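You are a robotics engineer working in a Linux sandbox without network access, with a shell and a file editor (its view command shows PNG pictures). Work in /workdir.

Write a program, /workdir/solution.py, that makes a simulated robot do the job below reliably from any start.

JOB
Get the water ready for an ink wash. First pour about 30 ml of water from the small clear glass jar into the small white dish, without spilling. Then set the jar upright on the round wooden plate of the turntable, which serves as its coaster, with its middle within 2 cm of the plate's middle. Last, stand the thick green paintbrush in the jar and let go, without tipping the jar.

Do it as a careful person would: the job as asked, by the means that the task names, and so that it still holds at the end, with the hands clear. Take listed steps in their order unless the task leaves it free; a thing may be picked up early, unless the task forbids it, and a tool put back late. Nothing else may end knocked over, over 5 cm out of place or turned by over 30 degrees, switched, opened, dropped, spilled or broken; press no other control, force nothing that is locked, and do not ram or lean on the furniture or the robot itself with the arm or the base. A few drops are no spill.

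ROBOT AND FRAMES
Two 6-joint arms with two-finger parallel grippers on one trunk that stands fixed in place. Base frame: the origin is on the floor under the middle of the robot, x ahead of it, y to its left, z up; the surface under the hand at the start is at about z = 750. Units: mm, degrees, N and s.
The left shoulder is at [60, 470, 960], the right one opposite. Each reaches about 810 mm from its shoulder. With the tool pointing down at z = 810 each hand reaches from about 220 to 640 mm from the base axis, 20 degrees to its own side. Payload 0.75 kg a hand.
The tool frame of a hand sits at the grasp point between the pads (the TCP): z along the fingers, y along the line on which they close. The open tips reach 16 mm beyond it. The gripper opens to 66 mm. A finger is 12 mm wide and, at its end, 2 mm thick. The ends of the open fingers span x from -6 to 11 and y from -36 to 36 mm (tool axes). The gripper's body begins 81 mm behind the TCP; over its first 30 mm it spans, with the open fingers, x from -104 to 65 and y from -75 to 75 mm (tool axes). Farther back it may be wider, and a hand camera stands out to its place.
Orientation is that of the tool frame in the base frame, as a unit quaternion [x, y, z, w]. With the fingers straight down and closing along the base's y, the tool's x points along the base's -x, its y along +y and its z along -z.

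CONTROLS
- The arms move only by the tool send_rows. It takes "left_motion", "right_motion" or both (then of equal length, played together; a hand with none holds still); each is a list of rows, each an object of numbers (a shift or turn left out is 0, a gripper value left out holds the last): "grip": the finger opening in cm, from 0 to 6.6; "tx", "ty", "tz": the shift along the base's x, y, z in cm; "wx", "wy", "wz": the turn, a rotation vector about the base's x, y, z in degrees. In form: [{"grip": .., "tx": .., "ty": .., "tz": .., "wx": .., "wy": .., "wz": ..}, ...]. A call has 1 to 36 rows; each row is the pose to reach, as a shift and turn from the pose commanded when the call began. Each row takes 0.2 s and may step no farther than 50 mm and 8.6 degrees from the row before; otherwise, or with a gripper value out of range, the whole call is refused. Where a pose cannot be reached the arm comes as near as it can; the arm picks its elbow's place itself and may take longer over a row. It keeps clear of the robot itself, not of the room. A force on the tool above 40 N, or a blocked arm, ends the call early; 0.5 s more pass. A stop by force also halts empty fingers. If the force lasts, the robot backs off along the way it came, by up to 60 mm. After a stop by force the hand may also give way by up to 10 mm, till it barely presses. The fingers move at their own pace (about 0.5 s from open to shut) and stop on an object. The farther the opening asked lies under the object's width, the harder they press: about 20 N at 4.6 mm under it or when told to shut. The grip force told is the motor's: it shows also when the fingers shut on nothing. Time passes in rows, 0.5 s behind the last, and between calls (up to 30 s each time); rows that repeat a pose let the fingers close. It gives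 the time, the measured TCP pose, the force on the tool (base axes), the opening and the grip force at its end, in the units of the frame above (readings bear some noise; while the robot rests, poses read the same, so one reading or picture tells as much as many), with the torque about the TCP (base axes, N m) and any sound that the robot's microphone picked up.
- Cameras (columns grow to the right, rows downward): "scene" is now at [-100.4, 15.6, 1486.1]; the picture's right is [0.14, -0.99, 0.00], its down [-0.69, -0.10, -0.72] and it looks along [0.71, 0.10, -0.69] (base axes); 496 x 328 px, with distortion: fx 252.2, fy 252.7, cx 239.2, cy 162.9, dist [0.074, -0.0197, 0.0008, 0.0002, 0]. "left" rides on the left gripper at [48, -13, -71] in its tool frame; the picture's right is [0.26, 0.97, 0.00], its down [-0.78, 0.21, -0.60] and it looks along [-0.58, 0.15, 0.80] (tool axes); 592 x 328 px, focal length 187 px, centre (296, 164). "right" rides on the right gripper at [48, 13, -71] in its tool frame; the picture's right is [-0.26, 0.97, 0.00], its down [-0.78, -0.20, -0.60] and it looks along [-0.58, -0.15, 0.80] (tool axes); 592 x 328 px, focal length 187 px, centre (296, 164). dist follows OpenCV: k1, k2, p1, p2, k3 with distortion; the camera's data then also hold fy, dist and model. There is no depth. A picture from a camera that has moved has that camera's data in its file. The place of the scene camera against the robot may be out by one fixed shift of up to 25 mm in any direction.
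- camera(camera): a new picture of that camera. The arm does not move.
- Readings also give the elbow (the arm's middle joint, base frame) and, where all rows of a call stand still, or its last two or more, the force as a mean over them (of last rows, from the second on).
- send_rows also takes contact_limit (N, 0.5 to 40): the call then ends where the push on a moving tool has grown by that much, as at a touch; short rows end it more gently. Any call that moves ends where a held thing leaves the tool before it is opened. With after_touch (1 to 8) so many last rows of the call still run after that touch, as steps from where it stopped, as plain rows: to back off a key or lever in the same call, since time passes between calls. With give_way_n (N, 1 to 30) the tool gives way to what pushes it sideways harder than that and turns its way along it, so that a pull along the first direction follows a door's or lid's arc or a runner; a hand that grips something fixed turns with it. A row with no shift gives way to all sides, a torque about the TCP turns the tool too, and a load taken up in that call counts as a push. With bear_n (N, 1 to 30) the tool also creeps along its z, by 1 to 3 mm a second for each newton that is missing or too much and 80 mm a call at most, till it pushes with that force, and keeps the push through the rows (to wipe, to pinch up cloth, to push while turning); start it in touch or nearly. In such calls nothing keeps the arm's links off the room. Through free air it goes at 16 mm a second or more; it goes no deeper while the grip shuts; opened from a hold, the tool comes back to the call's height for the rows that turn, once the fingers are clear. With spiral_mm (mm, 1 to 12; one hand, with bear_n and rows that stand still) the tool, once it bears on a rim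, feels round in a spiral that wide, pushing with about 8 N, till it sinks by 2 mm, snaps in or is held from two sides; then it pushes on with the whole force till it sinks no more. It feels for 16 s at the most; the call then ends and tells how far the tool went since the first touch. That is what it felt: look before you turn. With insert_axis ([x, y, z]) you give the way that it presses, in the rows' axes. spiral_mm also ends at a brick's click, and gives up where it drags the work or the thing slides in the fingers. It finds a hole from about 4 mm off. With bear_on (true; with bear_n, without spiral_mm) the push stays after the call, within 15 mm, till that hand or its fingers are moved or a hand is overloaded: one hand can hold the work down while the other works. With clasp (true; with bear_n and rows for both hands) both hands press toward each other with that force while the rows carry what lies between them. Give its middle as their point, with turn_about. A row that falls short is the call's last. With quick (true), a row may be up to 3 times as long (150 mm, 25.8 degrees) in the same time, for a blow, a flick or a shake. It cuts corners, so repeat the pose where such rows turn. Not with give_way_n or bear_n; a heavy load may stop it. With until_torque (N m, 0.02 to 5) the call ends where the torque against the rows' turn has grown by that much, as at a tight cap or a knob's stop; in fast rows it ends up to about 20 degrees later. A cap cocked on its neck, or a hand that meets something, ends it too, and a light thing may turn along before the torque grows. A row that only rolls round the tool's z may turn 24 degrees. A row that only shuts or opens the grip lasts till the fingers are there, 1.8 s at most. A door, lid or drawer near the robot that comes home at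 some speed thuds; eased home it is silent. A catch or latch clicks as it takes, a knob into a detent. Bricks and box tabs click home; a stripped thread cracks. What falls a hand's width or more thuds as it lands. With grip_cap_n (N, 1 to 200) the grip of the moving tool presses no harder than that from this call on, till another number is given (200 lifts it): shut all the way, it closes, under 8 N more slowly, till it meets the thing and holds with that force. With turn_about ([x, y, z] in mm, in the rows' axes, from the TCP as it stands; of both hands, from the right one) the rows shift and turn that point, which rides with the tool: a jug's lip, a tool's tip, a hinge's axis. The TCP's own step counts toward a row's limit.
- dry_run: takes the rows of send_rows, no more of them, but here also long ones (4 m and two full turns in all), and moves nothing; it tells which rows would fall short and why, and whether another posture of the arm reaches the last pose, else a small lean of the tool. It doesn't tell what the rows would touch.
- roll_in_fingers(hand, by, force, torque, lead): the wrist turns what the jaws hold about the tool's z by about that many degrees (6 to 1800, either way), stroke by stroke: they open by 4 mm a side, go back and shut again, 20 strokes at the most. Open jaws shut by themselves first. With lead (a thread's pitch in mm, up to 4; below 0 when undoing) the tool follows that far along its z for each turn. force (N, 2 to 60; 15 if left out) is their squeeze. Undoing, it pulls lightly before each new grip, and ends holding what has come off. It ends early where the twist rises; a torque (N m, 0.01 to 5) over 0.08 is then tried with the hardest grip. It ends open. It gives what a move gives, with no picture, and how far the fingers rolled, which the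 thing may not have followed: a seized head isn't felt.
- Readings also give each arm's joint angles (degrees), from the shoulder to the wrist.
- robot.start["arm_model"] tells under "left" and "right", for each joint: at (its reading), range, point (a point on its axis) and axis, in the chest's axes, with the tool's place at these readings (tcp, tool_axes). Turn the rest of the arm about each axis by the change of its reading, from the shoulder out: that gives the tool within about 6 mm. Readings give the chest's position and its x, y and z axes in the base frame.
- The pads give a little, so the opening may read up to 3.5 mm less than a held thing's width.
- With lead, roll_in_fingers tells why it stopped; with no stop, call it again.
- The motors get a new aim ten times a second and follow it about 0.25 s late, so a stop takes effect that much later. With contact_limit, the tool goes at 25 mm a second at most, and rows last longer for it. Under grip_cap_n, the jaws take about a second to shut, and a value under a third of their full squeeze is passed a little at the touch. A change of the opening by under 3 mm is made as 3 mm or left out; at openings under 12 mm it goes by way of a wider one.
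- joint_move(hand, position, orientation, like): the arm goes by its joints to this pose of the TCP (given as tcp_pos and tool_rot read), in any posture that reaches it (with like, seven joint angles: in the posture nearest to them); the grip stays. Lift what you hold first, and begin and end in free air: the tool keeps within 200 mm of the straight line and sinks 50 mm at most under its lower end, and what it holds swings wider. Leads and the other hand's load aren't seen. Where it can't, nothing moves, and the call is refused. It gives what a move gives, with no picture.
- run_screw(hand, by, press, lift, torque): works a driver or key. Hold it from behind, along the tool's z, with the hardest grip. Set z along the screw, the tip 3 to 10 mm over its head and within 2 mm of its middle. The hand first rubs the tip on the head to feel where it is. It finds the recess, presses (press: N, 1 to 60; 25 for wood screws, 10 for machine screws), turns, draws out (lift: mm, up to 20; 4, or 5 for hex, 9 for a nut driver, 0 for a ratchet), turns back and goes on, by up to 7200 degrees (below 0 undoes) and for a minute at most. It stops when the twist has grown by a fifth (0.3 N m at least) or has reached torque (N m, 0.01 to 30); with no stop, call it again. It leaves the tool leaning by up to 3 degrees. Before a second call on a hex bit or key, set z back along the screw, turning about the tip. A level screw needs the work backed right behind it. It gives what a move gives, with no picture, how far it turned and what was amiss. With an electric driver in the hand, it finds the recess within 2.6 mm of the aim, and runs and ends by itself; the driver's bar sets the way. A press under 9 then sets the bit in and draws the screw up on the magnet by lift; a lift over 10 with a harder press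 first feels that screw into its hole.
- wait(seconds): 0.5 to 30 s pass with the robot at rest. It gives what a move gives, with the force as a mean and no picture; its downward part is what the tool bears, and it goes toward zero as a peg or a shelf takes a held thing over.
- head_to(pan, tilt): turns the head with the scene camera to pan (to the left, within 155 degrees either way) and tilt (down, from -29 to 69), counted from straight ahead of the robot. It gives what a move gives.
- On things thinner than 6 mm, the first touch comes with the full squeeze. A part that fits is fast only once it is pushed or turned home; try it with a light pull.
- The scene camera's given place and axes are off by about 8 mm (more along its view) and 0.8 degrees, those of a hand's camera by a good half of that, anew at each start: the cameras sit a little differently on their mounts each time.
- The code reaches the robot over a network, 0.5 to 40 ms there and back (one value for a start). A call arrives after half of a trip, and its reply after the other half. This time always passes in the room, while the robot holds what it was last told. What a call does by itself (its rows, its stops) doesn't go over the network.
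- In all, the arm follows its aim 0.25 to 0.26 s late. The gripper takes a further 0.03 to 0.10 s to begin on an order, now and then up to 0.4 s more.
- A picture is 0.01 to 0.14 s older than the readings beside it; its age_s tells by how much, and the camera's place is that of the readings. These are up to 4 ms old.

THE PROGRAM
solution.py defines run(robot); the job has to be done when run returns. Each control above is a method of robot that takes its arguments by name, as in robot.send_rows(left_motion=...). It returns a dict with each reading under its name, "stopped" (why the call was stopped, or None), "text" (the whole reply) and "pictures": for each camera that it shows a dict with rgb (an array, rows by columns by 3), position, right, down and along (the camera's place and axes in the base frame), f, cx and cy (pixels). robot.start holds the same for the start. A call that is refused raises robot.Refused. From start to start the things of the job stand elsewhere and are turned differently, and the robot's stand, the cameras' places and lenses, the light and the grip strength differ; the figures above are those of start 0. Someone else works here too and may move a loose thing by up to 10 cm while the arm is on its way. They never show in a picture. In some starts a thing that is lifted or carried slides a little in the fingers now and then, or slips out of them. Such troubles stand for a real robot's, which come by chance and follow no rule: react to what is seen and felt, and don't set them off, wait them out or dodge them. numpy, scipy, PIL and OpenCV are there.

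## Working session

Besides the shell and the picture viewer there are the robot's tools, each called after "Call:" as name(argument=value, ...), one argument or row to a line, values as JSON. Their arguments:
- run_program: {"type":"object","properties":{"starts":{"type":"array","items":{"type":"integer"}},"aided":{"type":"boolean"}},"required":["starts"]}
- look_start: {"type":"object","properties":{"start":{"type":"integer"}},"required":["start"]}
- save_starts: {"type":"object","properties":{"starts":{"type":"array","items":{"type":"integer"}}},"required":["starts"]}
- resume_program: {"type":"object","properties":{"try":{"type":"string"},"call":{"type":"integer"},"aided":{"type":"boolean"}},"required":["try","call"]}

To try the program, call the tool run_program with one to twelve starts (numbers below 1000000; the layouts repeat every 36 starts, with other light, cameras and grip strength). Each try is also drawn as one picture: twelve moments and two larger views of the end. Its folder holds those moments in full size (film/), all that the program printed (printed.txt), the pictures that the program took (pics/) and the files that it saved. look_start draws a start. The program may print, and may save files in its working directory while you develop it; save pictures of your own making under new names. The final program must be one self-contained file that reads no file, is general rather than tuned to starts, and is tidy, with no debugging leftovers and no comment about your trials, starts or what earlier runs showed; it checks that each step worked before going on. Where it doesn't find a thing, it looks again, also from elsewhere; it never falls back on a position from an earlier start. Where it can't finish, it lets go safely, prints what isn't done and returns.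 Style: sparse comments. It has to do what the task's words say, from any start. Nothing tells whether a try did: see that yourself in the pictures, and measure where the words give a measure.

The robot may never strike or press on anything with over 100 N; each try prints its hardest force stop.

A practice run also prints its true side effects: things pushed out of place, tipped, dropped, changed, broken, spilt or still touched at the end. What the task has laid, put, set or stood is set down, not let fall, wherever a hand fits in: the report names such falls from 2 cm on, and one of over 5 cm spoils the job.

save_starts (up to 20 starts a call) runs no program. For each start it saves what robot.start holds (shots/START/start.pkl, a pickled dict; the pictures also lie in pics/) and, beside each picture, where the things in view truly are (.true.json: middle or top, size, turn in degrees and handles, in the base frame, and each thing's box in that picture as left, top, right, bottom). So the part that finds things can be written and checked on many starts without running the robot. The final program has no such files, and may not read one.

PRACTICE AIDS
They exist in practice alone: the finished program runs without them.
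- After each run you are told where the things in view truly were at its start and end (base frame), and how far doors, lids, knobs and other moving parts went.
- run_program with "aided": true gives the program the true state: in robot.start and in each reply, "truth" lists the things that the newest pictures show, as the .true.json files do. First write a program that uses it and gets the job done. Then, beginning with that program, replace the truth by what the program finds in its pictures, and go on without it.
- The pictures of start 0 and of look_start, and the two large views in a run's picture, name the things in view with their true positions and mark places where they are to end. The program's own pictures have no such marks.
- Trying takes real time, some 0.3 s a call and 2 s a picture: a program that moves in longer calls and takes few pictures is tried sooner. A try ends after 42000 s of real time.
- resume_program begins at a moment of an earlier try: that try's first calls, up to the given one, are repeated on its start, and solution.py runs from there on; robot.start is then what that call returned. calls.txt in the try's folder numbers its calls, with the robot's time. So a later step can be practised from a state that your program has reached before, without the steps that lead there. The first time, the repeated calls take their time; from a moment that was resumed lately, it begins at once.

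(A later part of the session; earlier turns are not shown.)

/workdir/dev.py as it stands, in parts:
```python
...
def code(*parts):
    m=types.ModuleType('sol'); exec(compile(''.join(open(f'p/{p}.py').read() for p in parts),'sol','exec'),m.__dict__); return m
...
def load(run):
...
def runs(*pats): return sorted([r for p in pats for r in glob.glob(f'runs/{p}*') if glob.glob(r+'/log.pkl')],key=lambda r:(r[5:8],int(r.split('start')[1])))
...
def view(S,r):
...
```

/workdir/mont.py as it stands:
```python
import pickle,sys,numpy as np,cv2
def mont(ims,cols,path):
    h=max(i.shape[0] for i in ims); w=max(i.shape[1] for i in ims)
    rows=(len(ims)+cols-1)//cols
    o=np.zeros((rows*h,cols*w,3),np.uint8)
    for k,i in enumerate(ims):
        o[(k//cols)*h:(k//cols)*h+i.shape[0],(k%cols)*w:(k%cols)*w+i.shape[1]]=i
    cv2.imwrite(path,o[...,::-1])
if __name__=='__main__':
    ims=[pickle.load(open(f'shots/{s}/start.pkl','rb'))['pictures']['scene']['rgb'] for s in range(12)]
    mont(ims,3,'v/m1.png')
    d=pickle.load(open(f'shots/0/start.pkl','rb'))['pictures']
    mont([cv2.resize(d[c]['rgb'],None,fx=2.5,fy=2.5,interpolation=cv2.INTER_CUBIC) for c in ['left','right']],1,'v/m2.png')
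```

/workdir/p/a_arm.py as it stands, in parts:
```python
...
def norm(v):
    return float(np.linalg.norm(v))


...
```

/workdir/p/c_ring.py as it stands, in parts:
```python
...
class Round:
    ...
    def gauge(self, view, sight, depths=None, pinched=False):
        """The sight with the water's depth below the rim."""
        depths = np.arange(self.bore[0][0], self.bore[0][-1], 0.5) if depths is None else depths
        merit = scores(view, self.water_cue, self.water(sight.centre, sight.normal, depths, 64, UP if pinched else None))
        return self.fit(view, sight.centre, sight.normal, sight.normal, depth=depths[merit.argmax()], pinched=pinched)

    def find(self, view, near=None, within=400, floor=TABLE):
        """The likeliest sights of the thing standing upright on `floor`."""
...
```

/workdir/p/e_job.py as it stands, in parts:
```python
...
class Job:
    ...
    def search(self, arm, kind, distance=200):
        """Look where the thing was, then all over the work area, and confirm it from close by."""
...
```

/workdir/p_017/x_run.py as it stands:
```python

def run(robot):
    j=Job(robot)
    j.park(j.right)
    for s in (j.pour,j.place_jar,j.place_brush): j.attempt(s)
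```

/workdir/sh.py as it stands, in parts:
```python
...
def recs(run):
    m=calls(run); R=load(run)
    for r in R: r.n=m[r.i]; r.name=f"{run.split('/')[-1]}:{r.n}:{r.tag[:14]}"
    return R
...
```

```bash
cd /workdir && sed -n '421,$p' p/e_job.py; cat p/x_run.py p/z_spy.py
```

```text
                arm.move(before + height * UP - (30 + 0.3 * height) * brush.along, axes(-UP, -brush.along), 44)
                brush = self.see_brush(before, 200)
                if not brush:
                    raise Lost
                if norm(brush.tip + BRUSH_GRIP * brush.along - before) < 20:
                    break
        grip, across = brush.tip + BRUSH_GRIP * brush.along, np.cross(UP, brush.along)
        # The hand leans away from the plate, with the fingertips down at the table.
        R = axes(sin(6) * across * np.sign(across @ (self.places[PLATE] - grip)) - cos(6) * UP, -brush.along)
        p = flat(grip) + (self.ground(grip) + 1.5) * UP - R @ vec(3.5, 0, 16.5)
        for _ in range(3):
            arm.settle(p - 24 * R[:, 2], R, grip=27, step=15)
            seen = brush_near(View(arm), brush, across)
            if not seen:
                raise Lost
            miss = (seen.tip + seen.along * ((grip - seen.tip) @ seen.along) - grip) @ across
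            say('aside', miss, seen.along * 57.3, arm.pose()[0] + 24 * R[:, 2] - p) #dbg
            if abs(miss) > 15:
                raise Lost
            grip, p = grip + miss * across, p + miss * across
            if abs(miss) < 3:
                break
        self.touch_down(arm, p, R, 3)
        self.brush_rest = p, R
        arm.move(grip=0, hold=4)
        self.go(arm, arm.pose()[0] + 30 * UP, None, within=8, step=8)
        say('width', arm.width()) #dbg
        if arm.width() < 4:
            raise Lost

    def brush_pose(self, tip, out):
        """Tool pose that holds the brush nearly upright, its top leaning toward `out`, with its tip there."""
        R = axes(out * cos(BRUSH_SLANT) - UP * sin(BRUSH_SLANT), -UP)
        return tip - R @ vec(3.5 + BRUSH_GRIP, 0, 10), R

    def lay_brush_back(self):
        arm, (p, R) = self.right, self.brush_rest
        if arm.pose()[0][2] > p[2] + 60:
            self.go(arm, vec(*arm.pose()[0][:2], self.places[JAR][2] + BRUSH_GRIP + 45), None, within=10, step=16)
            self.go(arm, vec(*p[:2], arm.pose()[0][2]), None, within=10, step=16)
            self.go(arm, p + 130 * UP, R, within=10, step=16, spin=5)
        self.touch_down(arm, p, R, 3)

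    def watch_mouth(self):
        """The left hand's pictures of the jar's mouth from several sides, each with the middle of the mouth."""
        eye, jar = self.left, self.places[JAR]
        for yaw, distance, lean in ((15, 240, 40), (-30, 240, 40), (-5, 215, 35), (-40, 220, 40), (25, 220, 35)):
            eye.move(*eye.viewpoint(jar + 30 * UP, distance, lean, yaw), 66)
            view = View(eye)
            sight = self.see(view, JAR, jar, 120, 0.55)
            if sight and apart(sight.centre, jar) < 50:
                yield view, sight.centre

    def hanging_brush(self, along):
        """The held brush, with its tip counted from the middle of the mouth, from two lines of sight."""
        normals, offsets, heights = [], [], []
        for view, mouth in self.watch_mouth():
            brush = brush_near(view, Brush(mouth + 25 * along, along), unit(np.cross(along, mouth - view.eye)))
            if not brush:
                continue
            ferrule = brush.tip + FERRULE_END * brush.along
            sight_line = unit(ferrule - view.eye)
            normals.append(unit(np.cross(sight_line, brush.along)))
            heights.append(np.cross(sight_line, normals[-1]))
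            offsets.append((normals[-1] @ (ferrule - mouth), heights[-1] @ (ferrule - mouth)))
            say('  line', brush.tip - mouth, swing(along, brush.along)) #dbg
            if norm(np.cross(normals[0], normals[-1])) > sin(20):
                ferrule = np.linalg.lstsq(np.r_[normals, 0.3 * np.array(heights)], np.ravel(offsets * vec(1, 0.3), "F"), rcond=None)[0]
                along = unit(np.linalg.lstsq(np.r_[normals, 0.1 * np.eye(3)], np.r_[np.zeros(len(normals)), along], rcond=None)[0])
                return Brush(ferrule - FERRULE_END * along, along)
        self.done.discard(PLACING)
        raise Lost

    def brush_in_jar(self):
        stands = any(brush_stands(view, mouth) for view, mouth in self.watch_mouth())
        say('end', stands, [SPY.truth.get('ink brush', {}).get(k) for k in ('centre', 'tilt', 'foot_top_z')]) #dbg
        self.park(self.left)
        return stands

    def place_brush(self):
        if self.brush_lifted and self.brush_in_jar():
            return
        arm, jar = self.right, self.places[JAR]
        # Turned aside from the forearm's line, where the wrist would lock.
        out = turn(35 * UP) @ arm.outward(jar)
        along = UP * cos(BRUSH_SLANT) + out * sin(BRUSH_SLANT)
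        self.take_brush()
        self.brush_lifted = True
        self.go(arm, *self.brush_pose(vec(*arm.pose()[0][:2], jar[2] + 35), out), within=10, step=16, spin=5)
        self.go(arm, *self.brush_pose(jar + 35 * along, out), within=4, step=16, spin=4)
        for _ in range(4):
            brush = self.hanging_brush(along)
            miss = 15 * brush.along - brush.tip
            say('hang', brush.tip, brush.along * 57.3, 'miss', miss, [SPY.truth.get('ink brush', {}).get(k) for k in ('centre', 'tilt', 'foot_top_z')], SPY.truth.get('water jar', {}).get('centre'), jar) #dbg
            if brush.along[2] < cos(25):
                raise Lost
            self.go(arm, arm.pose()[0] + miss, None, step=8)
            if norm(miss) < 10:
                break
        else:
            raise Lost
        self.go(arm, arm.pose()[0] - (15 + JAR.height - 3) * brush.along, None, within=5, step=8)
        View(self.left); say('low', [SPY.truth.get('ink brush', {}).get(k) for k in ('centre', 'tilt', 'foot_top_z')]) #dbg
        self.release(arm, 40)
        self.park(arm)
        if not self.brush_in_jar():
            raise Lost

    # When something has slipped or was moved

    def free_hands(self):
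        """Set down what is still held, and take both hands up."""
        if self.hold:
            if self.hold.arm.width() > 1.5:
                self.put_aside(self.rim(), np.inf)
            else:
                self.places[JAR] = self.rim()
                self.release(self.hold.arm)
        if self.brush_rest:
            self.park(self.left)
            if self.right.width() > 1.5:
                self.lay_brush_back()
            self.release(self.right)
        for arm in (self.left, self.right):
            p = arm.pose()[0]
            if p[2] < 930:
                arm.move(vec(*p[:2], 940), step=15)

    def attempt(self, work, tries):
        for _ in range(tries):
            try:
                self.free_hands()
                return work()
            except (Lost, self.robot.Refused):
                say('RECOVER', _tb.format_exc().split('\n')[-4:-2], [f.name for f in _tb.extract_tb(__import__('sys').exc_info()[2])]); print('recover', SPY.n, [f.name for f in _tb.extract_tb(__import__('sys').exc_info()[2])][2:]) #dbg
                continue
        raise Failed("things kept slipping or moving")

    def work(self):
        for name, step in ((POURING, self.pour), (PLACING, self.place_jar), (STANDING, self.place_brush)):
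            if name not in self.done:
                step()
                self.done.add(name)
        if norm(self.jar_offset()) > 20:
            self.done.discard(PLACING)
            raise Failed("the jar has been pushed off the plate's middle")
        self.park(self.right)

    def withdraw(self):
        self.park(self.right)
        self.park(self.left)


def run(robot):
    job = Job(robot)
    try:
        job.attempt(job.work, 14)
    except Failed as trouble:
        print(f"Stopped: {trouble}.")
        try:
            job.attempt(job.withdraw, 3)
        except Failed:
            print("A hand could not set its load down.")
    for name in (POURING, PLACING, STANDING):
        if name not in job.done:
            print(f"Not done: {name}.")

import pickle as _pickle, traceback as _tb
np.set_printoptions(precision=1,suppress=True,linewidth=200)
class Spy:
    def __init__(s,r):
        s._r=r; s.start=dict(r.start); s.Refused=r.Refused; s.log=[('start',{},r.start)]; s.truth={}; s._t(r.start); s.tag=''; s.n=0
        if 'arm_model' not in s.start:
            s.start['arm_model']=MODEL0['arm_model']; s.start['chest position']=MODEL0['chest position']
    def _t(s,o):
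        t=o.get('truth')
        if t:
            if isinstance(t,dict): t=t.get('things',t)
            for x in t:
                if x['name']=='ink brush' and x['size'][0]<12: continue
                s.truth[x['name']]=x
    def __getattr__(s,n):
        f=getattr(s._r,n)
        def g(**k):
            o=f(**k); s.n+=1; s.log.append((n,dict(k,tag=s.where(),bias=s.bias(k.get('camera'))),o)); s._t(o)
            if o.get('stopped'): print('   STOP',s.n,o['stopped'])
            ex=[x for x in o['text'].split('\n') if not x.startswith(('left','right','chest','head','time','stops so','stopped'))]
            if ex and n!='camera': print('   TXT',s.n,ex)
            return o
        return g
    def where(s):
        import sys
        f=sys._getframe(2); o=[]
        while f and f.f_code.co_name!='run':
            if f.f_code.co_name not in('picture','__init__','g','follow','move','<genexpr>','settle'): o.append(f.f_code.co_name)
            f=f.f_back
        return '<'.join(o[:2])
    def bias(s,c):
        a=_ARMS.get(c); return a and (a.offsets.copy(),a.lift.copy())
    def note(s,k,v): s.log.append(('note',{'tag':k},v))
_ARMS={}
_ai=Arm.__init__
def _init(a,*x): _ai(a,*x); _ARMS[a.name]=a; globals()['SPY']=a.robot
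Arm.__init__=_init
def say(*a):
    import sys
    t=' '.join(f'{x:.2f}' if isinstance(x,float) else str(x) for x in a)
    SPY.log.append(('note',{'tag':'say'},f'[{sum(n!="note" for n,_,_ in SPY.log)-1}] '+t))
_run=run
def run(robot):
    s=Spy(robot)
    try: _run(s)
    except Exception: _tb.print_exc(file=__import__('sys').stdout)
    finally: _pickle.dump(s.log,open('log.pkl','wb'))
```

```bash
cd /workdir && cat sh.py says.py t21.py lay.py mkp.py p/x_pour.py; ls; ls runs 2>/dev/null | tail -30
```

```text
from dev import *
# sh.py run cols scale callnumbers...
def calls(run):
    L=pickle.load(open(f'{run}/log.pkl','rb')); m={}; n=-1
    for i,(k,_,_) in enumerate(L):
        if k!='note': n+=1
        m[i]=n
    return m
def recs(run):
    m=calls(run); R=load(run)
    for r in R: r.n=m[r.i]; r.name=f"{run.split('/')[-1]}:{r.n}:{r.tag[:14]}"
    return R
if __name__=='__main__':
    run=runs(sys.argv[1])[0]; want=list(map(int,sys.argv[4:]))
    sheet([(r.rgb,r.name) for r in recs(run) if r.n in want],int(sys.argv[2]),float(sys.argv[3]))
from dev import *
import re
pat=sys.argv[1]
for run in runs(*sys.argv[2:]):
    print('==',run)
    for k,o in notes(run):
        if k=='say' and re.search(pat,o): print(o.replace('array','').replace('np.float64','').replace('  ',' ').replace('  ',' '))
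from sh import *
def trace(run,lo,hi,cam):
    L=pickle.load(open(run+'/log.pkl','rb')); n=-1
    for k,a,o in L:
        if k=='note': continue
        n+=1
        if lo<=n<=hi and k=='send_rows':
            t=o.get('truth') or []; t=t.get('things',t) if isinstance(t,dict) else t
            j=[(x['centre'],x['tilt']) for x in t if x['name']=='water jar']
            print(n,a['tag'][:14],len(a.get(cam+'_motion',[])),'t',o['time'],o[cam+'_tcp_pos'],'w',o[cam+'_gripper_width'],o[cam+'_grasp_force'],j,o[cam+'_joint angles'] if 0 else '',o['stopped'] or '')
if __name__=='__main__': trace(runs(sys.argv[1])[0],int(sys.argv[2]),int(sys.argv[3]),sys.argv[4])
import json,glob
L={}
for d in glob.glob('shots/*'):
    T={}
    for f in glob.glob(d+'/pics/*.true.json'):
        for x in json.load(open(f))['things']: T[x['name']]=x
    L[int(d[6:])%36]={k:[int(a) for a in (v.get('centre') or v.get('top'))[:2]] for k,v in T.items()}
if __name__=='__main__':
    for k in sorted(L): print(k,L[k].get('water jar'),L[k].get('mixing dish'),L[k].get('turntable plate'),end=' | ')
import sys,os
from lay import L
def build(plan):
    V={tuple(L[s%36]['mixing dish']):v for s,v in plan.items()}
    open('p/x_pour.py','w').write('''
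VARS=%r
def run(robot):
    v=VARS[tuple(int(a) for a in robot.truth['mixing dish']['centre'][:2])]
    globals().update(v); globals()['ENOUGH']=v.get('ENOUGH',1)
    job=Job(robot); say('VAR',v)
    job.attempt(job.pour,6)
'''%V)
    os.system('./mk.sh x_pour')

VARS={(578, 336): {'AHEAD': -25}, (528, 305): {'AHEAD': -3}, (366, 220): {'DIP': (0.3, 0.45, 0.6, 0.72, 0.83, 0.92, 1, 1, 0.4), 'OVERSHOOT': 4.7}, (576, 248): {'AHEAD': -25}, (495, 264): {'AHEAD': -3}, (536, 228): {'DIP': (0.3, 0.45, 0.6, 0.72, 0.83, 0.92, 1, 1, 0.4), 'OVERSHOOT': 4.7}, (506, 271): {'AHEAD': -25}, (398, 314): {'AHEAD': -3}, (372, 345): {'DIP': (0.3, 0.45, 0.6, 0.72, 0.83, 0.92, 1, 1, 0.4), 'OVERSHOOT': 4.7}, (401, 268): {'AHEAD': -25}, (359, 347): {'AHEAD': -3}, (547, 302): {'DIP': (0.3, 0.45, 0.6, 0.72, 0.83, 0.92, 1, 1, 0.4), 'OVERSHOOT': 4.7}}
def run(robot):
    v=VARS[tuple(int(a) for a in robot.truth['mixing dish']['centre'][:2])]
    globals().update(v); globals()['ENOUGH']=v.get('ENOUGH',1)
    job=Job(robot); say('VAR',v)
    job.attempt(job.pour,6)
__pycache__
crop.py
dev.py
ex1.py
ex2.py
ex3.py
ex4.py
ex5.py
ex6.py
lay.py
lib.py
lip.py
mk.sh
mkp.py
model0.py
mont.py
p
p_017
pics
raw.py
runs
says.py
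see.py
sh.py
shots
show.py
solution.py
start0
summ.py
t1.py
t10.py
t11.py
t12.py
t13.py
t14.py
t15.py
t16.py
t17.py
t18.py
t19.py
t2.py
t20.py
t21.py
t22.py
t23.py
t24.py
t25.py
t26.py
t27.py
t28.py
t29.py
t3.py
t30.py
t4.py
t5.py
t6.py
t7.py
t8.py
t9.py
v
var.py
vis.py
wet.py
016_start10
016_start19
016_start33
016_start5
017_start10
017_start33
018_start36
018_start37
018_start38
018_start39
019_start40
019_start41
019_start42
019_start43
019_start44
019_start45
019_start46
019_start47
019_start48
019_start49
019_start50
019_start51
020_start52
020_start53
020_start54
020_start55
020_start63
020_start69
020_start70
020_start75
```

```bash
cd /workdir && python3 lay.py; echo; cat dev.py; ls runs/020_start69 runs/020_start69/film; cat runs/020_start69/printed.txt; python3 t21.py 020_start69 95 125 right; python3 says.py 'brush|aside|width|down|hang|line' 020_start69
```

```text
0 [446, 110] [560, 257] [470, -50] | 1 [373, 127] [558, 302] [470, -100] | 2 [408, 38] [510, 286] [470, -100] | 3 [337, 164] [511, 272] [420, -50] | 4 [360, 80] [578, 336] [470, -100] | 5 [629, 137] [528, 305] [520, -100] | 6 [412, 49] [366, 220] [470, -100] | 7 [518, 61] [576, 248] [520, -100] | 8 [552, 129] [495, 264] [470, -100] | 9 [479, 96] [536, 228] [470, -50] | 10 [492, 65] [506, 271] [470, -150] | 11 [550, 73] [398, 314] [470, -100] | 12 [467, 70] [372, 345] [420, -100] | 13 [577, 110] [401, 268] [470, -100] | 14 [411, 146] [359, 347] [420, -50] | 15 [402, 96] [547, 302] [470, -150] | 16 [559, 96] [423, 292] [470, -100] | 17 [377, 104] [487, 263] [470, -50] | 18 [519, 156] [534, 320] [520, -50] | 19 [582, 249] [545, 396] [520, -50] | 20 [488, 59] [525, 208] [470, -150] | 21 [551, 87] [551, 234] [470, -100] | 22 [444, 154] [455, 290] [470, -150] | 23 [496, 102] [550, 289] [520, -100] | 24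 [527, 107] [477, 230] [470, -100] | 25 [376, 141] [471, 328] [470, -100] | 26 [573, 146] [371, 346] [470, -50] | 27 [338, 121] [494, 99] [420, -100] | 28 [429, 172] [583, 265] [520, -100] | 29 [570, 94] [542, 245] [520, -50] | 30 [435, 83] [460, 202] [470, -100] | 31 [470, 159] [379, 284] [420, -50] | 32 [436, 77] [574, 304] [470, -150] | 33 [322, 125] [431, 242] [420, -150] | 34 [375, 97] [509, 245] [420, -150] | 35 [374, 143] [388, 323] [470, -100] | 
import pickle,glob,sys,types,importlib,numpy as np,cv2
from mont import mont
np.set_printoptions(precision=1,suppress=True,linewidth=220)
def code(*parts):
    m=types.ModuleType('sol'); exec(compile(''.join(open(f'p/{p}.py').read() for p in parts),'sol','exec'),m.__dict__); return m
class Rec: pass
def load(run):
    L=pickle.load(open(f'{run}/log.pkl','rb')); st={}; T={}; out=[]
    start=L[0][2]
    for i,(n,k,o) in enumerate(L):
        if n=='note': continue
        st={**st,**o}
        t=o.get('truth')
        if t:
            if isinstance(t,dict): t=t.get('things',t)
            T={**T,**{x['name']:x for x in t if not(x['name']=='ink brush' and x['size'][0]<12)}}
        if n=='camera':
            r=Rec(); r.i=i; r.tag=k['tag']; r.cam=k['camera']; r.pic=o['pictures'][r.cam]; r.rgb=r.pic['rgb']; r.st=st; r.T=T; r.run=run; r.bias=k.get('bias'); r.start=start; r.name=f"{run.split('/')[-1]}:{i}:{r.tag}"; out.append(r)
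    return out
def notes(run): return [(k['tag'],o) for n,k,o in pickle.load(open(f'{run}/log.pkl','rb')) if n=='note']
def runs(*pats): return sorted([r for p in pats for r in glob.glob(f'runs/{p}*') if glob.glob(r+'/log.pkl')],key=lambda r:(r[5:8],int(r.split('start')[1])))
def sheet(items,cols,sc=1,box=None,path='v/a.png'):
    ims=[]
    for im,label in items:
        if box: im=im[box[1]:box[3],box[0]:box[2]]
        im=cv2.resize(np.ascontiguousarray(im).astype(np.uint8),None,fx=sc,fy=sc,interpolation=cv2.INTER_CUBIC if sc>1 else cv2.INTER_AREA)
        cv2.putText(im,label,(3,12),0,.4,(0,255,255),1); ims.append(im)
    mont(ims,cols,path)
def arm_of(S,r):
    rob=types.SimpleNamespace(start=r.start if 'arm_model' in r.start else pickle.load(open('shots/0/start.pkl','rb')))
    return S.Arm(rob,r.cam,dict(r.st))
_M={}
def view(S,r):
    key=(r.run,r.cam)
    if key not in _M:
        import os
        f=f'{r.run}/mount_{r.cam}.npy'
        if not os.path.exists(f):
            rs=[x for x in load(r.run) if x.cam==r.cam and x.st[r.cam+'_gripper_width']>27][:7]
            np.save(f,np.median([S.View(arm_of(S,x),x.rgb).arm.mounts[0] for x in rs],0))
        _M[key]=np.load(f)
    a=arm_of(S,r); a.mounts=[_M[key]]*7
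    if r.bias is not None and r.bias[0].shape==(6,): a.offsets,a.lift=r.bias
    return S.View(a,r.rgb)
runs/020_start69:
calls.txt
film
film.png
log.pkl
pics
printed.txt
solution.py

runs/020_start69/film:
00_0s.png
01_24s.png
02_40s.png
03_64s.png
04_80s.png
05_99s.png
06_120s.png
07_142s.png
08_170s.png
09_211s.png
10_250s.png
11_287s.png
   STOP 108 stopped in row 1 (right hand): the force on the tool passed its limit at 49 N (the readings are from after the stop); the commanded pose is now the measured one
recover 122 ['place_brush', 'hanging_brush']
95 take_brush<pla 6 t 125.1 [374.5, -291.1, 901.6] w 43.9 0.0 [([420.0, -148.0, 839.0], 0)]  
97 take_brush<pla 2 t 126.1 [390.4, -291.3, 845.9] w 43.9 0.0 [([420.0, -148.0, 839.0], 0)]  
99 take_brush<pla 6 t 127.8 [454.0, -301.7, 797.4] w 27.1 0.0 [([420.0, -148.0, 839.0], 0)]  
101 go<touch_down 3 t 129.0 [449.1, -303.5, 776.0] w 27.1 0.2 [([420.0, -148.0, 839.0], 0)]  
102 go<touch_down 1 t 129.7 [458.4, -301.2, 782.4] w 27.1 0.0 [([420.0, -148.0, 839.0], 0)]  
103 go<touch_down 1 t 130.4 [450.8, -302.2, 779.9] w 27.1 0.1 [([420.0, -148.0, 839.0], 0)]  
104 touch_down<tak 3 t 131.6 [449.1, -302.1, 774.4] w 27.1 0.1 [([420.0, -148.0, 839.0], 0)]  
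105 touch_down<tak 3 t 132.7 [448.4, -302.5, 770.5] w 27.1 0.0 [([420.0, -148.0, 839.0], 0)]  
106 touch_down<tak 3 t 133.8 [448.5, -302.2, 768.7] w 27.1 0.2 [([420.0, -148.0, 839.0], 0)]  
107 touch_down<tak 3 t 134.9 [448.7, -302.1, 768.4] w 27.4 1.3 [([420.0, -148.0, 839.0], 0)]  
108 take_brush<pla 5 t 135.7 [449.6, -303.7, 768.6] w 16.8 0.0 [([420.0, -148.0, 839.0], 0)]  stopped in row 1 (right hand): the force on the tool passed its limit at 49 N (the readings are from after the stop); the commanded pose is now the measured one
109 go<take_brush 4 t 137.1 [449.6, -304.1, 797.4] w 17.2 0.1 [([420.0, -148.0, 839.0], 0)]  
110 go<place_brush 22 t 142.0 [457.5, -303.4, 1047.9] w 17.2 0.0 [([420.0, -148.0, 839.0], 0)]  
111 go<place_brush 11 t 144.7 [427.4, -140.0, 1044.3] w 17.2 0.2 [([420.0, -148.0, 839.0], 0)]  
112 go<place_brush 1 t 145.4 [429.0, -140.7, 1051.0] w 17.2 0.1 [([420.0, -148.0, 839.0], 0)]  
113 watch_mouth<ha 0 t 148.8 [429.4, -141.3, 1053.7] w 17.2 0.0 [([420.0, -148.0, 839.0], 0)]  
115 watch_mouth<ha 0 t 152.1 [429.7, -141.1, 1055.3] w 17.2 0.1 [([420.0, -148.0, 839.0], 0)]  
117 watch_mouth<ha 0 t 154.5 [429.8, -141.1, 1056.3] w 17.2 0.2 [([420.0, -148.0, 839.0], 0)]  
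119 watch_mouth<ha 0 t 157.3 [430.0, -141.3, 1056.9] w 17.2 0.1 [([420.0, -148.0, 839.0], 0)]  
121 watch_mouth<ha 0 t 161.4 [430.2, -141.3, 1057.7] w 17.2 0.1 [([420.0, -148.0, 839.0], 0)]  
123 park<free_hand 0 t 165.8 [430.1, -141.4, 1058.6] w 17.2 0.0 [([420.0, -148.0, 839.0], 0)]  
124 go<lay_brush_b 1 t 166.7 [428.0, -142.0, 1042.7] w 17.2 0.0 [([420.0, -148.0, 839.0], 0)]  
125 go<lay_brush_b 1 t 167.4 [431.4, -141.7, 1060.4] w 17.2 0.0 [([420.0, -148.0, 839.0], 0)]  
== runs/020_start69
[51] down [-3.4 -0.9 -1.3] 8.10
[88] down [0.8 1.8 0.1] 8.81
[94] brush (([ 408.3, -303.4, 757. ]), ([57.1, -4.5, 0. ])) [420.0, -300.0, 756.0]
[96] brush (([ 408.3, -301.3, 757. ]), ([57.1, -4.6, 0. ])) [420.0, -300.0, 756.0]
[98] brush (([ 407.8, -302.8, 757. ]), ([57.1, -4.4, 0. ])) [420.0, -300.0, 756.0]
[100] aside -1.86 [57.2 -3.8 0. ] [ 0.9 0.9 -0.4]
[107] down [-4.8 0.1 -5.1] 4.88
[109] width 17.20
[122] RECOVER [' File "solution.py", line 993, in hanging_brush', ' raise Lost'] ['attempt', 'work', 'place_brush', 'hanging_brush']
[134] down [-2.9 -2.4 -5.7] 4.18
[160] brush (([ 406.8, -307.1, 757. ]), ([57. , -5.8, 0. ])) [420.0, -303.0, 756.0]
[162] brush (([ 407.1, -305.4, 757. ]), ([57. , -6.1, 0. ])) [420.0, -303.0, 756.0]
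[164] brush (([ 406.7, -306.8, 757. ]), ([57. , -5.5, 0. ])) [420.0, -303.0, 756.0]
[167] aside -1.84 [57.1 -5.3 0. ] [1.3 0.9 1.1]
[173] down [-3.5 -1.7 -5.6] 3.09
[175] width 9.60
[179] line [ 1.9 6.6 34.5] [-1.7 1. -0.1]
[181] line [-1. 4.9 34.7] [-0.3 1.5 -0.2]
[181] hang [-1.6 8.9 36.5] [ 3.3 10.2 56.3] miss [ 2.4 -6.2 -21.7] [[424.0, -121.0, 1015.0], 10, [920.0, 1110.0]] [420.0, -148.0, 839.0] [ 411.2 -151.3 881. ]
[185] line [ 0.9 3.1 15.8] [-2.1 1.2 -0.1]
[187] line [ 3.3 2.8 14.6] [-0.3 1.6 -0.2]
[187] hang [ 3.6 1.4 14.5] [ 3.1 10.8 56.2] miss [-2.8 1.4 0.2] [[429.0, -127.0, 994.0], 10, [899.0, 1089.0]] [420.0, -148.0, 839.0] [ 411.2 -151.3 881. ]
```

```bash
cd /workdir && cat > t31.py <<'E'
from sh import *
for run in runs(*sys.argv[1:]):
    L=pickle.load(open(run+'/log.pkl','rb')); n=-1; prev=None; show=0
    print('==',run)
    for k,a,o in L:
        if k=='note': continue
        n+=1
        if k=='send_rows':
            m=a.get('right_motion')
            if m and a['tag'].startswith('take_brush') and m[0].get('grip')==0:
                print(n-1,'before',prev['right_tcp_pos'],prev['right_contact_force']); show=4
            if show and m:
                show-=1; print(n,a['tag'][:14],len(m),o['time'],o['right_tcp_pos'],o['right_contact_force'],'w',o['right_gripper_width'],o['right_grasp_force'],(o['stopped'] or '')[:70])
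            prev=o
E
python3 t31.py 018 020
```

```text
== runs/018_start36
171 before [504.9, -204.7, 768.0] [-17.2, -9.8, 13.7]
172 take_brush<pla 5 200.7 [508.1, -204.7, 767.2] [-1.6, -1.9, 10.8] w 9.4 32.8 
173 go<take_brush 4 202.1 [506.8, -205.8, 791.0] [8.5, 3.8, -8.6] w 0.0 8.4 
175 release<free_h 3 204.3 [506.7, -205.2, 791.4] [-5.6, -2.0, 0.5] w 28.1 0.1 
176 release<free_h 8 206.4 [499.9, -213.8, 845.7] [5.2, 2.7, -7.4] w 28.1 0.1 
192 before [508.0, -203.5, 768.1] [-9.5, -5.2, 10.5]
193 take_brush<pla 5 224.4 [509.4, -203.6, 767.3] [-2.7, -2.2, 8.3] w 9.4 33.0 
194 go<take_brush 4 225.7 [507.4, -203.7, 792.5] [3.1, 1.9, -9.7] w 9.4 32.8 
195 go<place_brush 22 230.7 [515.6, -191.4, 1057.5] [-14.9, -1.3, 1.5] w 9.3 33.0 
196 go<place_brush 11 233.5 [474.2, -32.4, 1053.4] [-9.7, -8.0, 1.5] w 9.2 33.4 
== runs/018_start37
119 before [501.3, -254.3, 767.1] [0.4, -0.4, 16.8]
120 take_brush<pla 5 149.1 [502.0, -257.4, 766.4] [-9.8, -6.8, 13.6] w 9.6 33.4 
121 go<take_brush 4 150.4 [505.0, -252.2, 793.9] [-3.5, -2.5, -8.9] w 9.6 32.5 
122 go<place_brush 22 155.4 [510.8, -238.6, 1052.9] [-16.0, 0.2, -0.3] w 9.6 33.5 
123 go<place_brush 11 158.1 [477.0, -77.7, 1055.7] [-13.6, -9.2, 0.1] w 9.5 33.3 
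== runs/018_start38
142 before [501.9, -251.3, 767.5] [-3.8, -2.4, 9.3]
143 take_brush<pla 5 175.5 [502.8, -251.2, 766.8] [-0.7, -1.0, 10.5] w 9.6 33.1 
144 go<take_brush 4 176.8 [501.6, -252.7, 794.9] [-4.5, -2.5, -8.7] w 9.6 32.5 
145 go<place_brush 22 181.8 [506.0, -238.1, 1050.0] [-15.2, -0.2, -0.4] w 9.6 32.9 
146 go<place_brush 11 184.5 [464.3, -80.7, 1049.3] [-13.3, -9.2, 0.2] w 9.6 33.2 
== runs/018_start39
150 before [458.8, -199.9, 768.2] [-1.4, -0.8, 15.4]
151 take_brush<pla 5 178.0 [459.5, -201.3, 767.6] [-12.5, -8.5, 11.1] w 9.2 32.8 
152 go<take_brush 4 179.3 [457.2, -202.9, 792.0] [0.6, -0.5, -9.0] w 9.2 32.8 
153 go<place_brush 22 184.3 [460.7, -189.5, 1053.5] [-13.4, -1.6, 0.5] w 9.2 33.0 
154 go<place_brush 11 187.0 [419.0, -23.8, 1052.2] [-10.7, -8.5, 0.9] w 9.2 33.0 
== runs/020_start52
110 before [501.0, -252.8, 767.1] [-0.1, -1.2, 12.9]
111 take_brush<pla 5 149.0 [502.5, -253.6, 766.3] [7.1, 1.8, 14.3] w 9.7 31.8 
112 go<take_brush 4 150.3 [503.9, -252.8, 794.0] [-3.5, -2.0, -9.4] w 9.7 31.7 
113 go<place_brush 22 155.4 [506.8, -238.1, 1044.6] [-15.7, 0.2, 0.2] w 9.7 31.4 
114 go<place_brush 10 158.0 [471.3, -82.9, 1041.1] [-14.0, -9.8, 0.0] w 9.7 31.8 
== runs/020_start53
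303 before [501.7, -204.9, 767.5] [-2.7, -1.9, 13.8]
304 take_brush<pla 5 379.4 [502.9, -206.7, 766.8] [-3.5, -2.3, 13.4] w 9.5 31.8 
305 go<take_brush 4 380.8 [506.9, -204.1, 793.1] [1.7, 0.6, -8.6] w 9.5 31.9 
306 go<place_brush 22 383.3 [504.9, -197.9, 873.4] [1.4, 0.9, 1.2] w 0.0 25.0 stopped in row 7 (right hand): the held thing left the tool; the comma
308 release<free_h 3 385.4 [504.4, -198.4, 873.1] [-2.7, -0.7, 0.1] w 28.1 0.0 
337 before [527.5, -179.4, 767.9] [-15.8, -9.9, 9.5]
338 take_brush<pla 5 422.8 [528.4, -179.4, 767.1] [-5.4, -4.3, 8.7] w 9.5 32.3 
339 go<take_brush 4 424.1 [527.1, -180.7, 792.5] [-1.1, -0.9, -8.8] w 9.5 32.0 
340 go<place_brush 21 427.4 [527.5, -174.4, 926.9] [-3.3, -1.0, 0.3] w 0.0 24.3 stopped in row 11 (right hand): the held thing left the tool; the comm
342 release<free_h 3 429.5 [526.9, -174.5, 926.6] [-8.6, -2.8, -1.6] w 28.1 0.1 
== runs/020_start54
111 before [556.3, -200.9, 766.9] [0.8, 0.6, 11.6]
112 take_brush<pla 5 141.9 [558.9, -200.4, 766.2] [4.2, 1.7, 9.6] w 9.2 33.0 
113 go<take_brush 4 143.2 [555.4, -203.7, 790.4] [-3.2, -1.8, -8.2] w 9.2 33.0 
114 go<place_brush 22 148.1 [554.5, -182.0, 1043.8] [-18.8, -2.6, 0.3] w 9.2 33.1 
115 go<place_brush 11 150.9 [514.6, -26.9, 1041.3] [-16.4, -9.9, -0.9] w 9.1 33.4 
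== runs/020_start55
116 before [551.2, -209.2, 768.9] [-6.6, -3.0, 11.5]
117 take_brush<pla 5 144.9 [552.3, -211.4, 767.9] [6.3, 2.8, 13.2] w 9.9 23.8 
118 go<take_brush 4 146.2 [554.3, -209.7, 792.6] [-4.1, -2.0, -8.9] w 9.7 23.9 
119 go<place_brush 22 151.2 [562.2, -192.2, 1059.2] [-19.3, -2.4, 0.2] w 9.7 23.6 
120 go<place_brush 10 153.7 [528.1, -39.0, 1055.8] [-19.0, -11.6, -1.3] w 9.7 24.5 
== runs/020_start63
108 before [452.4, -250.2, 768.1] [-12.2, -7.0, 17.2]
109 take_brush<pla 5 142.1 [455.4, -250.8, 767.3] [-8.8, -6.3, 13.9] w 9.8 22.5 
110 go<take_brush 4 143.4 [452.1, -250.6, 792.0] [-1.8, -0.9, -8.5] w 9.8 22.3 
111 go<place_brush 22 148.3 [457.9, -237.9, 1055.7] [-14.6, -0.4, 1.0] w 9.8 22.0 
112 go<place_brush 10 150.8 [429.7, -83.0, 1056.2] [-12.3, -9.5, 0.1] w 9.8 22.1 
== runs/020_start69
107 before [448.7, -302.1, 768.4] [-4.5, -1.7, 22.4]
108 take_brush<pla 5 135.7 [449.6, -303.7, 768.6] [-4.6, -1.1, 1.2] w 16.8 0.0 stopped in row 1 (right hand): the force on the tool passed its limit 
109 go<take_brush 4 137.1 [449.6, -304.1, 797.4] [-1.1, -1.2, -10.6] w 17.2 0.1 
110 go<place_brush 22 142.0 [457.5, -303.4, 1047.9] [-13.6, 2.0, 0.1] w 17.2 0.0 
111 go<place_brush 11 144.7 [427.4, -140.0, 1044.3] [-11.4, -7.8, 0.8] w 17.2 0.2 
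173 before [449.8, -308.3, 768.3] [1.9, 0.1, 21.2]
174 take_brush<pla 5 237.2 [451.3, -310.5, 768.0] [1.2, -1.1, 15.1] w 9.6 33.2 
175 go<take_brush 4 238.7 [455.4, -308.7, 797.6] [-2.0, -1.6, -9.8] w 9.6 32.6 
176 go<place_brush 22 243.7 [460.7, -306.4, 1049.1] [-13.4, 2.6, 1.4] w 9.6 32.9 
177 go<place_brush 11 246.4 [427.8, -136.3, 1045.8] [-11.8, -7.2, 0.0] w 9.6 33.0 
== runs/020_start70
139 before [455.6, -303.7, 769.3] [-9.6, -3.6, 19.6]
140 take_brush<pla 5 174.7 [457.2, -307.1, 768.5] [-7.1, -5.9, 18.8] w 9.5 22.5 
141 go<take_brush 4 176.0 [455.3, -305.9, 793.5] [0.0, -1.5, -9.5] w 9.5 22.2 
142 go<place_brush 22 179.8 [458.2, -303.1, 955.9] [-1.4, 0.3, 0.8] w 0.0 17.8 stopped in row 14 (right hand): the held thing left the tool; the comm
144 release<free_h 3 181.8 [458.3, -303.1, 955.9] [-1.6, 0.1, 1.7] w 28.0 0.1 
172 before [561.1, -261.4, 769.6] [1.0, -0.3, 9.6]
173 take_brush<pla 5 220.2 [561.4, -262.2, 768.9] [-8.5, -3.7, 8.5] w 9.5 23.4 
174 go<take_brush 4 221.5 [559.5, -263.3, 794.1] [-0.8, -0.9, -8.5] w 9.5 23.5 
175 go<place_brush 21 226.2 [569.7, -259.3, 1060.6] [-17.6, 0.8, 0.4] w 9.2 23.3 
176 go<place_brush 12 229.1 [432.0, -144.4, 1063.6] [15.3, 3.7, -4.0] w 9.2 23.2 
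== runs/020_start75
114 before [448.6, -204.1, 768.0] [-1.1, -2.5, 18.5]
115 take_brush<pla 5 149.9 [450.6, -205.9, 767.3] [-11.7, -10.4, 16.8] w 10.1 21.0 
116 go<take_brush 4 151.3 [452.8, -202.8, 794.4] [-0.5, -0.8, -9.1] w 10.1 20.8 
117 go<place_brush 23 156.5 [461.4, -194.4, 1053.3] [-12.2, -1.2, 0.5] w 10.1 20.8 
118 go<place_brush 11 159.2 [428.9, -31.4, 1053.1] [-10.4, -9.8, -0.6] w 10.1 21.0 
```

```bash
cd /workdir && cat > t32.py <<'E'
from sh import *
for run in runs(*sys.argv[1:]):
    L=pickle.load(open(run+'/log.pkl','rb')); n=-1; last={}; out=[]; held={'left':0,'right':0}; lastheld=-99
    for k,a,o in L:
        if k=='note': continue
        n+=1
        if max(o.get('left_grasp_force',0),o.get('right_grasp_force',0))>3: lastheld=n
        t=o.get('truth') or []; t=t.get('things',t) if isinstance(t,dict) else t
        for x in t:
            if x['name']=='ink brush' and x['size'][0]<12: continue
            c=np.array(x.get('centre') or x.get('top'))
            if x['name'] in last and np.linalg.norm(c-last[x['name']][1])>12 and lastheld<last[x['name']][0]: out.append((x['name'],last[x['name']][0],n,last[x['name']][1].astype(int).tolist(),c.astype(int).tolist(),a.get('tag')))
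            last[x['name']]=(n,c)
    if out: print(run,out)
E
python3 t32.py 0; python3 -c "
import pickle
s=pickle.load(open('shots/0/start.pkl','rb')); print(s['arm_model']['right']['range'], s['arm_model']['left']['range'])"; ls runs | wc -l
```

```text
[[-175.0, 175.0], [-104.0, 70.0], [0.0, 0.0], [2.0, 178.0], [-175.0, 175.0], [-105.0, 126.0], [-175.0, 175.0]] [[-175.0, 175.0], [-104.0, 70.0], [0.0, 0.0], [2.0, 178.0], [-175.0, 175.0], [-105.0, 126.0], [-175.0, 175.0]]
51Traceback (most recent call last):
  File "/workdir/t32.py", line 4, in <module>
    for k,a,o in L:
        ^^^^^
ValueError: not enough values to unpack (expected 3, got 2)
```

```bash
cd /workdir && python3 says.py 'RECOVER|slid too' 018 019 020 | cut -c1-220 | uniq -f1 -c | head -70
```

```text
      1 == runs/018_start36
      1 [173] RECOVER [' File "solution.py", line 609, in go', ' raise Lost'] ['attempt', 'work', 'place_brush', 'take_brush', 'go']
      1 == runs/018_start37
      1 == runs/018_start38
      1 == runs/018_start39
      1 == runs/019_start40
      1 == runs/019_start41
      1 [32] slid too far
      1 [32] RECOVER [' File "solution.py", line 725, in check_grip', ' raise Lost'] ['attempt', 'pour', 'take_jar', 'check_grip']
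      1 == runs/019_start42
      1 == runs/019_start43
      1 == runs/019_start44
      1 == runs/019_start45
      1 == runs/019_start46
      1 == runs/019_start47
      1 == runs/019_start48
      1 == runs/019_start49
      1 [34] slid too far
      1 [34] RECOVER [' File "solution.py", line 725, in check_grip', ' raise Lost'] ['attempt', 'pour', 'take_jar', 'check_grip']
      1 == runs/019_start50
      1 == runs/019_start51
      1 [32] RECOVER [' File "solution.py", line 609, in go', ' raise Lost'] ['attempt', 'pour', 'dip', 'carry', 'go']
      1 == runs/020_start52
      1 == runs/020_start53
     12 [15] RECOVER [' File "solution.py", line 659, in approach_jar', ' raise Lost'] ['attempt', 'work', 'pour', 'approach_jar']
      2 [306] RECOVER [' File "solution.py", line 614, in go', ' raise Lost'] ['attempt', 'work', 'place_brush', 'go']
      1 == runs/020_start54
      1 == runs/020_start55
      1 == runs/020_start63
      1 == runs/020_start69
      1 [122] RECOVER [' File "solution.py", line 993, in hanging_brush', ' raise Lost'] ['attempt', 'work', 'place_brush', 'hanging_brush']
      1 == runs/020_start70
      1 [82] slid too far
      1 [82] RECOVER [' File "solution.py", line 730, in check_grip', ' raise Lost'] ['attempt', 'work', 'place_jar', 'take_jar', 'check_grip']
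      1 [142] RECOVER [' File "solution.py", line 614, in go', ' raise Lost'] ['attempt', 'work', 'place_brush', 'go']
      1 == runs/020_start75
```

```bash
cd /workdir && python3 t32.py 007 008 009 01 02 2>&1 | cut -c1-400; python3 t21.py 019_start51 26 45 left; cat runs/019_start51/printed.txt
```

```text
Traceback (most recent call last):
  File "/workdir/t32.py", line 4, in <module>
    for k,a,o in L:
        ^^^^^
ValueError: not enough values to unpack (expected 3, got 2)
26 take_jar<pour 5 t 39.0 [383.5, 75.9, 842.2] w 5.3 27.3 [([401.0, 92.0, 795.0], 2)]  
28 go<take_jar 3 t 40.5 [382.6, 77.6, 849.6] w 5.3 27.2 [([400.0, 94.0, 803.0], 2)]  
29 go<take_jar 2 t 41.4 [381.7, 75.6, 856.6] w 5.3 27.3 [([399.0, 93.0, 809.0], 2)]  
31 go<carry 2 t 42.5 [380.7, 76.5, 876.1] w 5.3 26.5 [([400.0, 93.0, 829.0], 1)]  
32 go<carry 6 t 44.8 [441.0, 129.1, 882.0] w 0.0 21.0 [([424.0, 110.0, 794.0], 0)]  stopped in row 6 (left hand): the held thing left the tool; the commanded pose is now the measured one
33 release<free_h 3 t 46.1 [440.9, 129.8, 881.8] w 28.1 0.1 [([424.0, 110.0, 794.0], 0)]  
34 release<free_h 8 t 48.2 [425.7, 159.2, 942.1] w 28.1 0.1 [([424.0, 110.0, 794.0], 0)]  
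35 park<pour 0 t 48.9 [425.6, 159.9, 942.2] w 28.1 0.0 [([424.0, 110.0, 794.0], 0)]  
36 search<pour 6 t 50.6 [399.1, -45.4, 971.5] w 66.0 0.1 [([424.0, 110.0, 794.0], 0)]  
38 search<pour 1 t 52.0 [400.9, -51.4, 983.2] w 66.0 0.1 [([424.0, 110.0, 794.0], 0)]  
40 search<gauge_d 12 t 55.3 [472.5, 328.6, 1001.4] w 66.0 0.1 [([424.0, 110.0, 794.0], 0)]  
42 search<gauge_d 4 t 57.2 [520.1, 317.3, 905.1] w 66.0 0.0 [([424.0, 110.0, 794.0], 0)]  
44 search<pour 8 t 59.7 [404.5, 185.7, 1099.0] w 66.0 0.1 [([424.0, 110.0, 794.0], 0)]  
   STOP 32 stopped in row 6 (left hand): the held thing left the tool; the commanded pose is now the measured one
recover 32 ['dip', 'carry', 'go']
```

```bash
cd /workdir && sed -i "s/    for k,a,o in L:/    for k,a,o in [l for l in L if len(l)==3]:/" t32.py && python3 t32.py 0 2>&1 | cut -c1-400; ls runs | tr '\n' ' '
```

```text
runs/014_start2 [('water jar', 43, 44, [468, -93, 855], [469, -96, 839], 'set_down<to_plate')]
runs/016_start19 [('ink brush', 126, 127, [512, -40, 903], [526, -32, 880], 'place_brush')]
runs/016_start33 [('ink brush', 128, 129, [475, -192, 871], [591, -267, 758], 'place_brush')]
runs/017_start10 [('ink brush', 192, 193, [466, -154, 897], [479, -143, 880], 'release<place_brush')]
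runs/018_start36 [('ink brush', 204, 205, [467, -45, 895], [472, -32, 880], 'release<place_brush')]
runs/018_start37 [('ink brush', 131, 132, [471, -95, 896], [474, -80, 880], 'release<place_brush')]
runs/018_start38 [('ink brush', 153, 154, [455, -87, 906], [486, -93, 880], 'release<place_brush')]
runs/018_start39 [('ink brush', 162, 163, [407, -27, 911], [433, -31, 880], 'release<place_brush')]
runs/020_start52 [('ink brush', 129, 130, [470, -99, 895], [475, -82, 880], 'release<place_brush')]
runs/020_start54 [('ink brush', 129, 130, [515, -44, 899], [525, -34, 880], 'release<place_brush')]
runs/020_start55 [('ink brush', 139, 140, [519, -47, 899], [528, -34, 880], 'release<place_brush')]
runs/020_start63 [('ink brush', 124, 125, [426, -91, 898], [434, -81, 880], 'release<place_brush')]
runs/020_start69 [('ink brush', 193, 194, [425, -143, 901], [428, -131, 880], 'release<place_brush')]
runs/020_start70 [('ink brush', 191, 192, [423, -148, 894], [427, -133, 880], 'release<place_brush')]
runs/020_start75 [('ink brush', 135, 136, [421, -46, 897], [423, -31, 880], 'release<place_brush')]
003_start0 004_start0 005_start0 006_start0 006_start1 007_start0 008_start0 009_start0 010_start0 011_start10 011_start19 011_start2 011_start26 011_start33 011_start5 012_start2 013_start2 014_start10 014_start2 014_start5 015_start5 016_start10 016_start19 016_start33 016_start5 017_start10 017_start33 018_start36 018_start37 018_start38 018_start39 019_start40 019_start41 019_start42 019_start43 019_start44 019_start45 019_start46 019_start47 019_start48 019_start49 019_start50 019_start51 020_start52 020_start53 020_start54 020_start55 020_start63 020_start69 020_start70 020_start75 
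```

```bash
cd /workdir && cat > t33.py <<'E'
from dev import *
import re,collections
D=collections.defaultdict(list)
for run in runs(*sys.argv[1:]):
    L=pickle.load(open(run+'/log.pkl','rb')); tag=''
    for k,a,o in L:
        if k=='camera': tag=a['tag']
        if k=='note' and ' see ' in o[:12]:
            w=o.split(); m=re.search(r'(0\.\d+|1\.0)\)+$',o)
            D[(tag,w[2])].append((float(m.group(1)) if m else 0,run[-2:]))
for k,v in sorted(D.items()):
    v=sorted(v); nz=[x for x in v if x[0]]
    print(k,len(v),'none',len(v)-len(nz),collections.Counter(x[1] for x in v if not x[0]).most_common(4),nz[:6],'med',nz and nz[len(nz)//2][0])
E
python3 t33.py 018 019 020
```

```text
('approach_jar<place_jar', 'jar') 51 none 0 [] [(0.88, '55'), (0.88, '75'), (0.88, '75'), (0.89, '36'), (0.9, '36'), (0.9, '37')] med 0.94
('approach_jar<pour', 'jar') 105 none 12 [('53', 12)] [(0.64, '53'), (0.69, '50'), (0.72, '63'), (0.74, '36'), (0.75, '40'), (0.76, '37')] med 0.92
('jar_offset<place_jar', 'jar') 17 none 0 [] [(0.75, '36'), (0.79, '36'), (0.79, '52'), (0.8, '69'), (0.86, '69'), (0.89, '53')] med 0.92
('jar_offset<place_jar', 'plate') 17 none 0 [] [(0.64, '75'), (0.75, '63'), (0.76, '37'), (0.77, '39'), (0.79, '55'), (0.8, '39')] med 0.88
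('jar_offset<work', 'jar') 11 none 0 [] [(0.68, '52'), (0.8, '69'), (0.83, '36'), (0.86, '70'), (0.88, '39'), (0.89, '38')] med 0.89
('jar_offset<work', 'plate') 11 none 0 [] [(0.72, '75'), (0.73, '37'), (0.75, '63'), (0.78, '55'), (0.81, '39'), (0.81, '70')] med 0.81
('search<gauge_dish', 'dish') 126 none 0 [] [(0.91, '40'), (0.93, '40'), (0.97, '40'), (0.98, '39'), (0.98, '40'), (0.98, '43')] med 1.0
('search<gauge_dish', 'jar') 3 none 0 [] [(0.64, '48'), (0.64, '52'), (0.66, '53')] med 0.64
('search<place_jar', 'jar') 28 none 0 [] [(0.74, '52'), (0.85, '52'), (0.86, '69'), (0.89, '69'), (0.89, '75'), (0.9, '39')] med 0.92
('search<place_jar', 'plate') 28 none 0 [] [(0.76, '75'), (0.77, '63'), (0.78, '75'), (0.79, '70'), (0.81, '55'), (0.82, '55')] med 0.88
('search<pour', 'dish') 24 none 0 [] [(0.82, '40'), (0.89, '50'), (0.92, '36'), (0.94, '48'), (0.94, '63'), (0.95, '47')] med 1.0
('search<pour', 'jar') 110 none 9 [('48', 3), ('53', 3), ('52', 2), ('42', 1)] [(0.64, '43'), (0.65, '53'), (0.65, '53'), (0.65, '53'), (0.66, '41'), (0.66, '53')] med 0.84
('search<pour', 'plate') 97 none 19 [('49', 2), ('70', 2), ('36', 1), ('37', 1)] [(0.63, '53'), (0.66, '48'), (0.69, '46'), (0.7, '38'), (0.7, '49'), (0.71, '42')] med 0.86
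('watch_mouth<brush_in_jar', 'jar') 22 none 0 [] [(0.61, '54'), (0.7, '70'), (0.73, '52'), (0.73, '70'), (0.75, '70'), (0.76, '53')] med 0.85
('watch_mouth<hanging_brush', 'jar') 35 none 0 [] [(0.73, '54'), (0.77, '54'), (0.79, '52'), (0.8, '70'), (0.81, '69'), (0.82, '52')] med 0.94
('watch_mouth<place_brush', 'jar') 8 none 0 [] [(0.79, '37'), (0.79, '38'), (0.8, '38'), (0.82, '36'), (0.83, '37'), (0.84, '36')] med 0.83
```

```bash
cd /workdir && cat > t34.py <<'E'
from sh import *
S=code('a_arm','b_view','c_ring')
out=[]
for run in runs(*sys.argv[2:]):
    R=[r for r in recs(run) if r.tag.startswith(('search<','approach','jar_offset','watch_mouth'))]
    if run.endswith('53'): R=R[:10]+R[-25:]
    for r in R:
        v=view(S,r)
        for kind,name,floors in ((S.JAR,'water jar',(750,794)),(S.DISH,'mixing dish',(750,)),(S.PLATE,'turntable plate',(750,))):
            t=r.T.get(name)
            if not t: continue
            c=np.array(t.get('centre') or t['top'])
            for fl in floors:
                for s in kind.find(v,None,400,fl):
                    w=kind.gauge(v,s).wet if kind is S.JAR and s.seen>0.4 else 0
                    out.append((kind.name,r.name,r.tag,s.seen,w,np.linalg.norm((s.centre-c)[:2]),s.centre))
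pickle.dump(out,open(sys.argv[1],'wb'))
E
(time python3 t34.py v/f1.pkl 020 ) 2>&1 | tail -3 & (time python3 t34.py v/f2.pkl 018 019) 2>&1 | tail -3; wait
python3 - <<'E'
import pickle,numpy as np
np.set_printoptions(precision=0,suppress=True)
O=pickle.load(open('/workdir/v/f1.pkl','rb'))+pickle.load(open('/workdir/v/f2.pkl','rb'))
for k in('jar','dish','plate'):
    F={}
    for o in O:
        if o[0]==k and o[5]>45 and o[3]>F.get(o[1],(0,)*4)[3]: F[o[1]]=o
    print(k,'false')
    for o in sorted(F.values(),key=lambda o:-o[3])[:10]: print('  ',o[1],round(o[3],2),round(o[4],2),round(o[5]),o[6])
    T={}
    for o in O:
        if o[0]==k and o[5]<45 and o[3]>T.get(o[1],(0,)*4)[3]: T[o[1]]=o
    if k=='jar':
        print('true',[(round(o[3],2),round(o[4],2)) for o in sorted(T.values(),key=lambda o:o[3])[:60]])
E
```

```text
Still running in the background as job /tmp/bash_jobs.1000/232cd66924ac (pid 6004).
```

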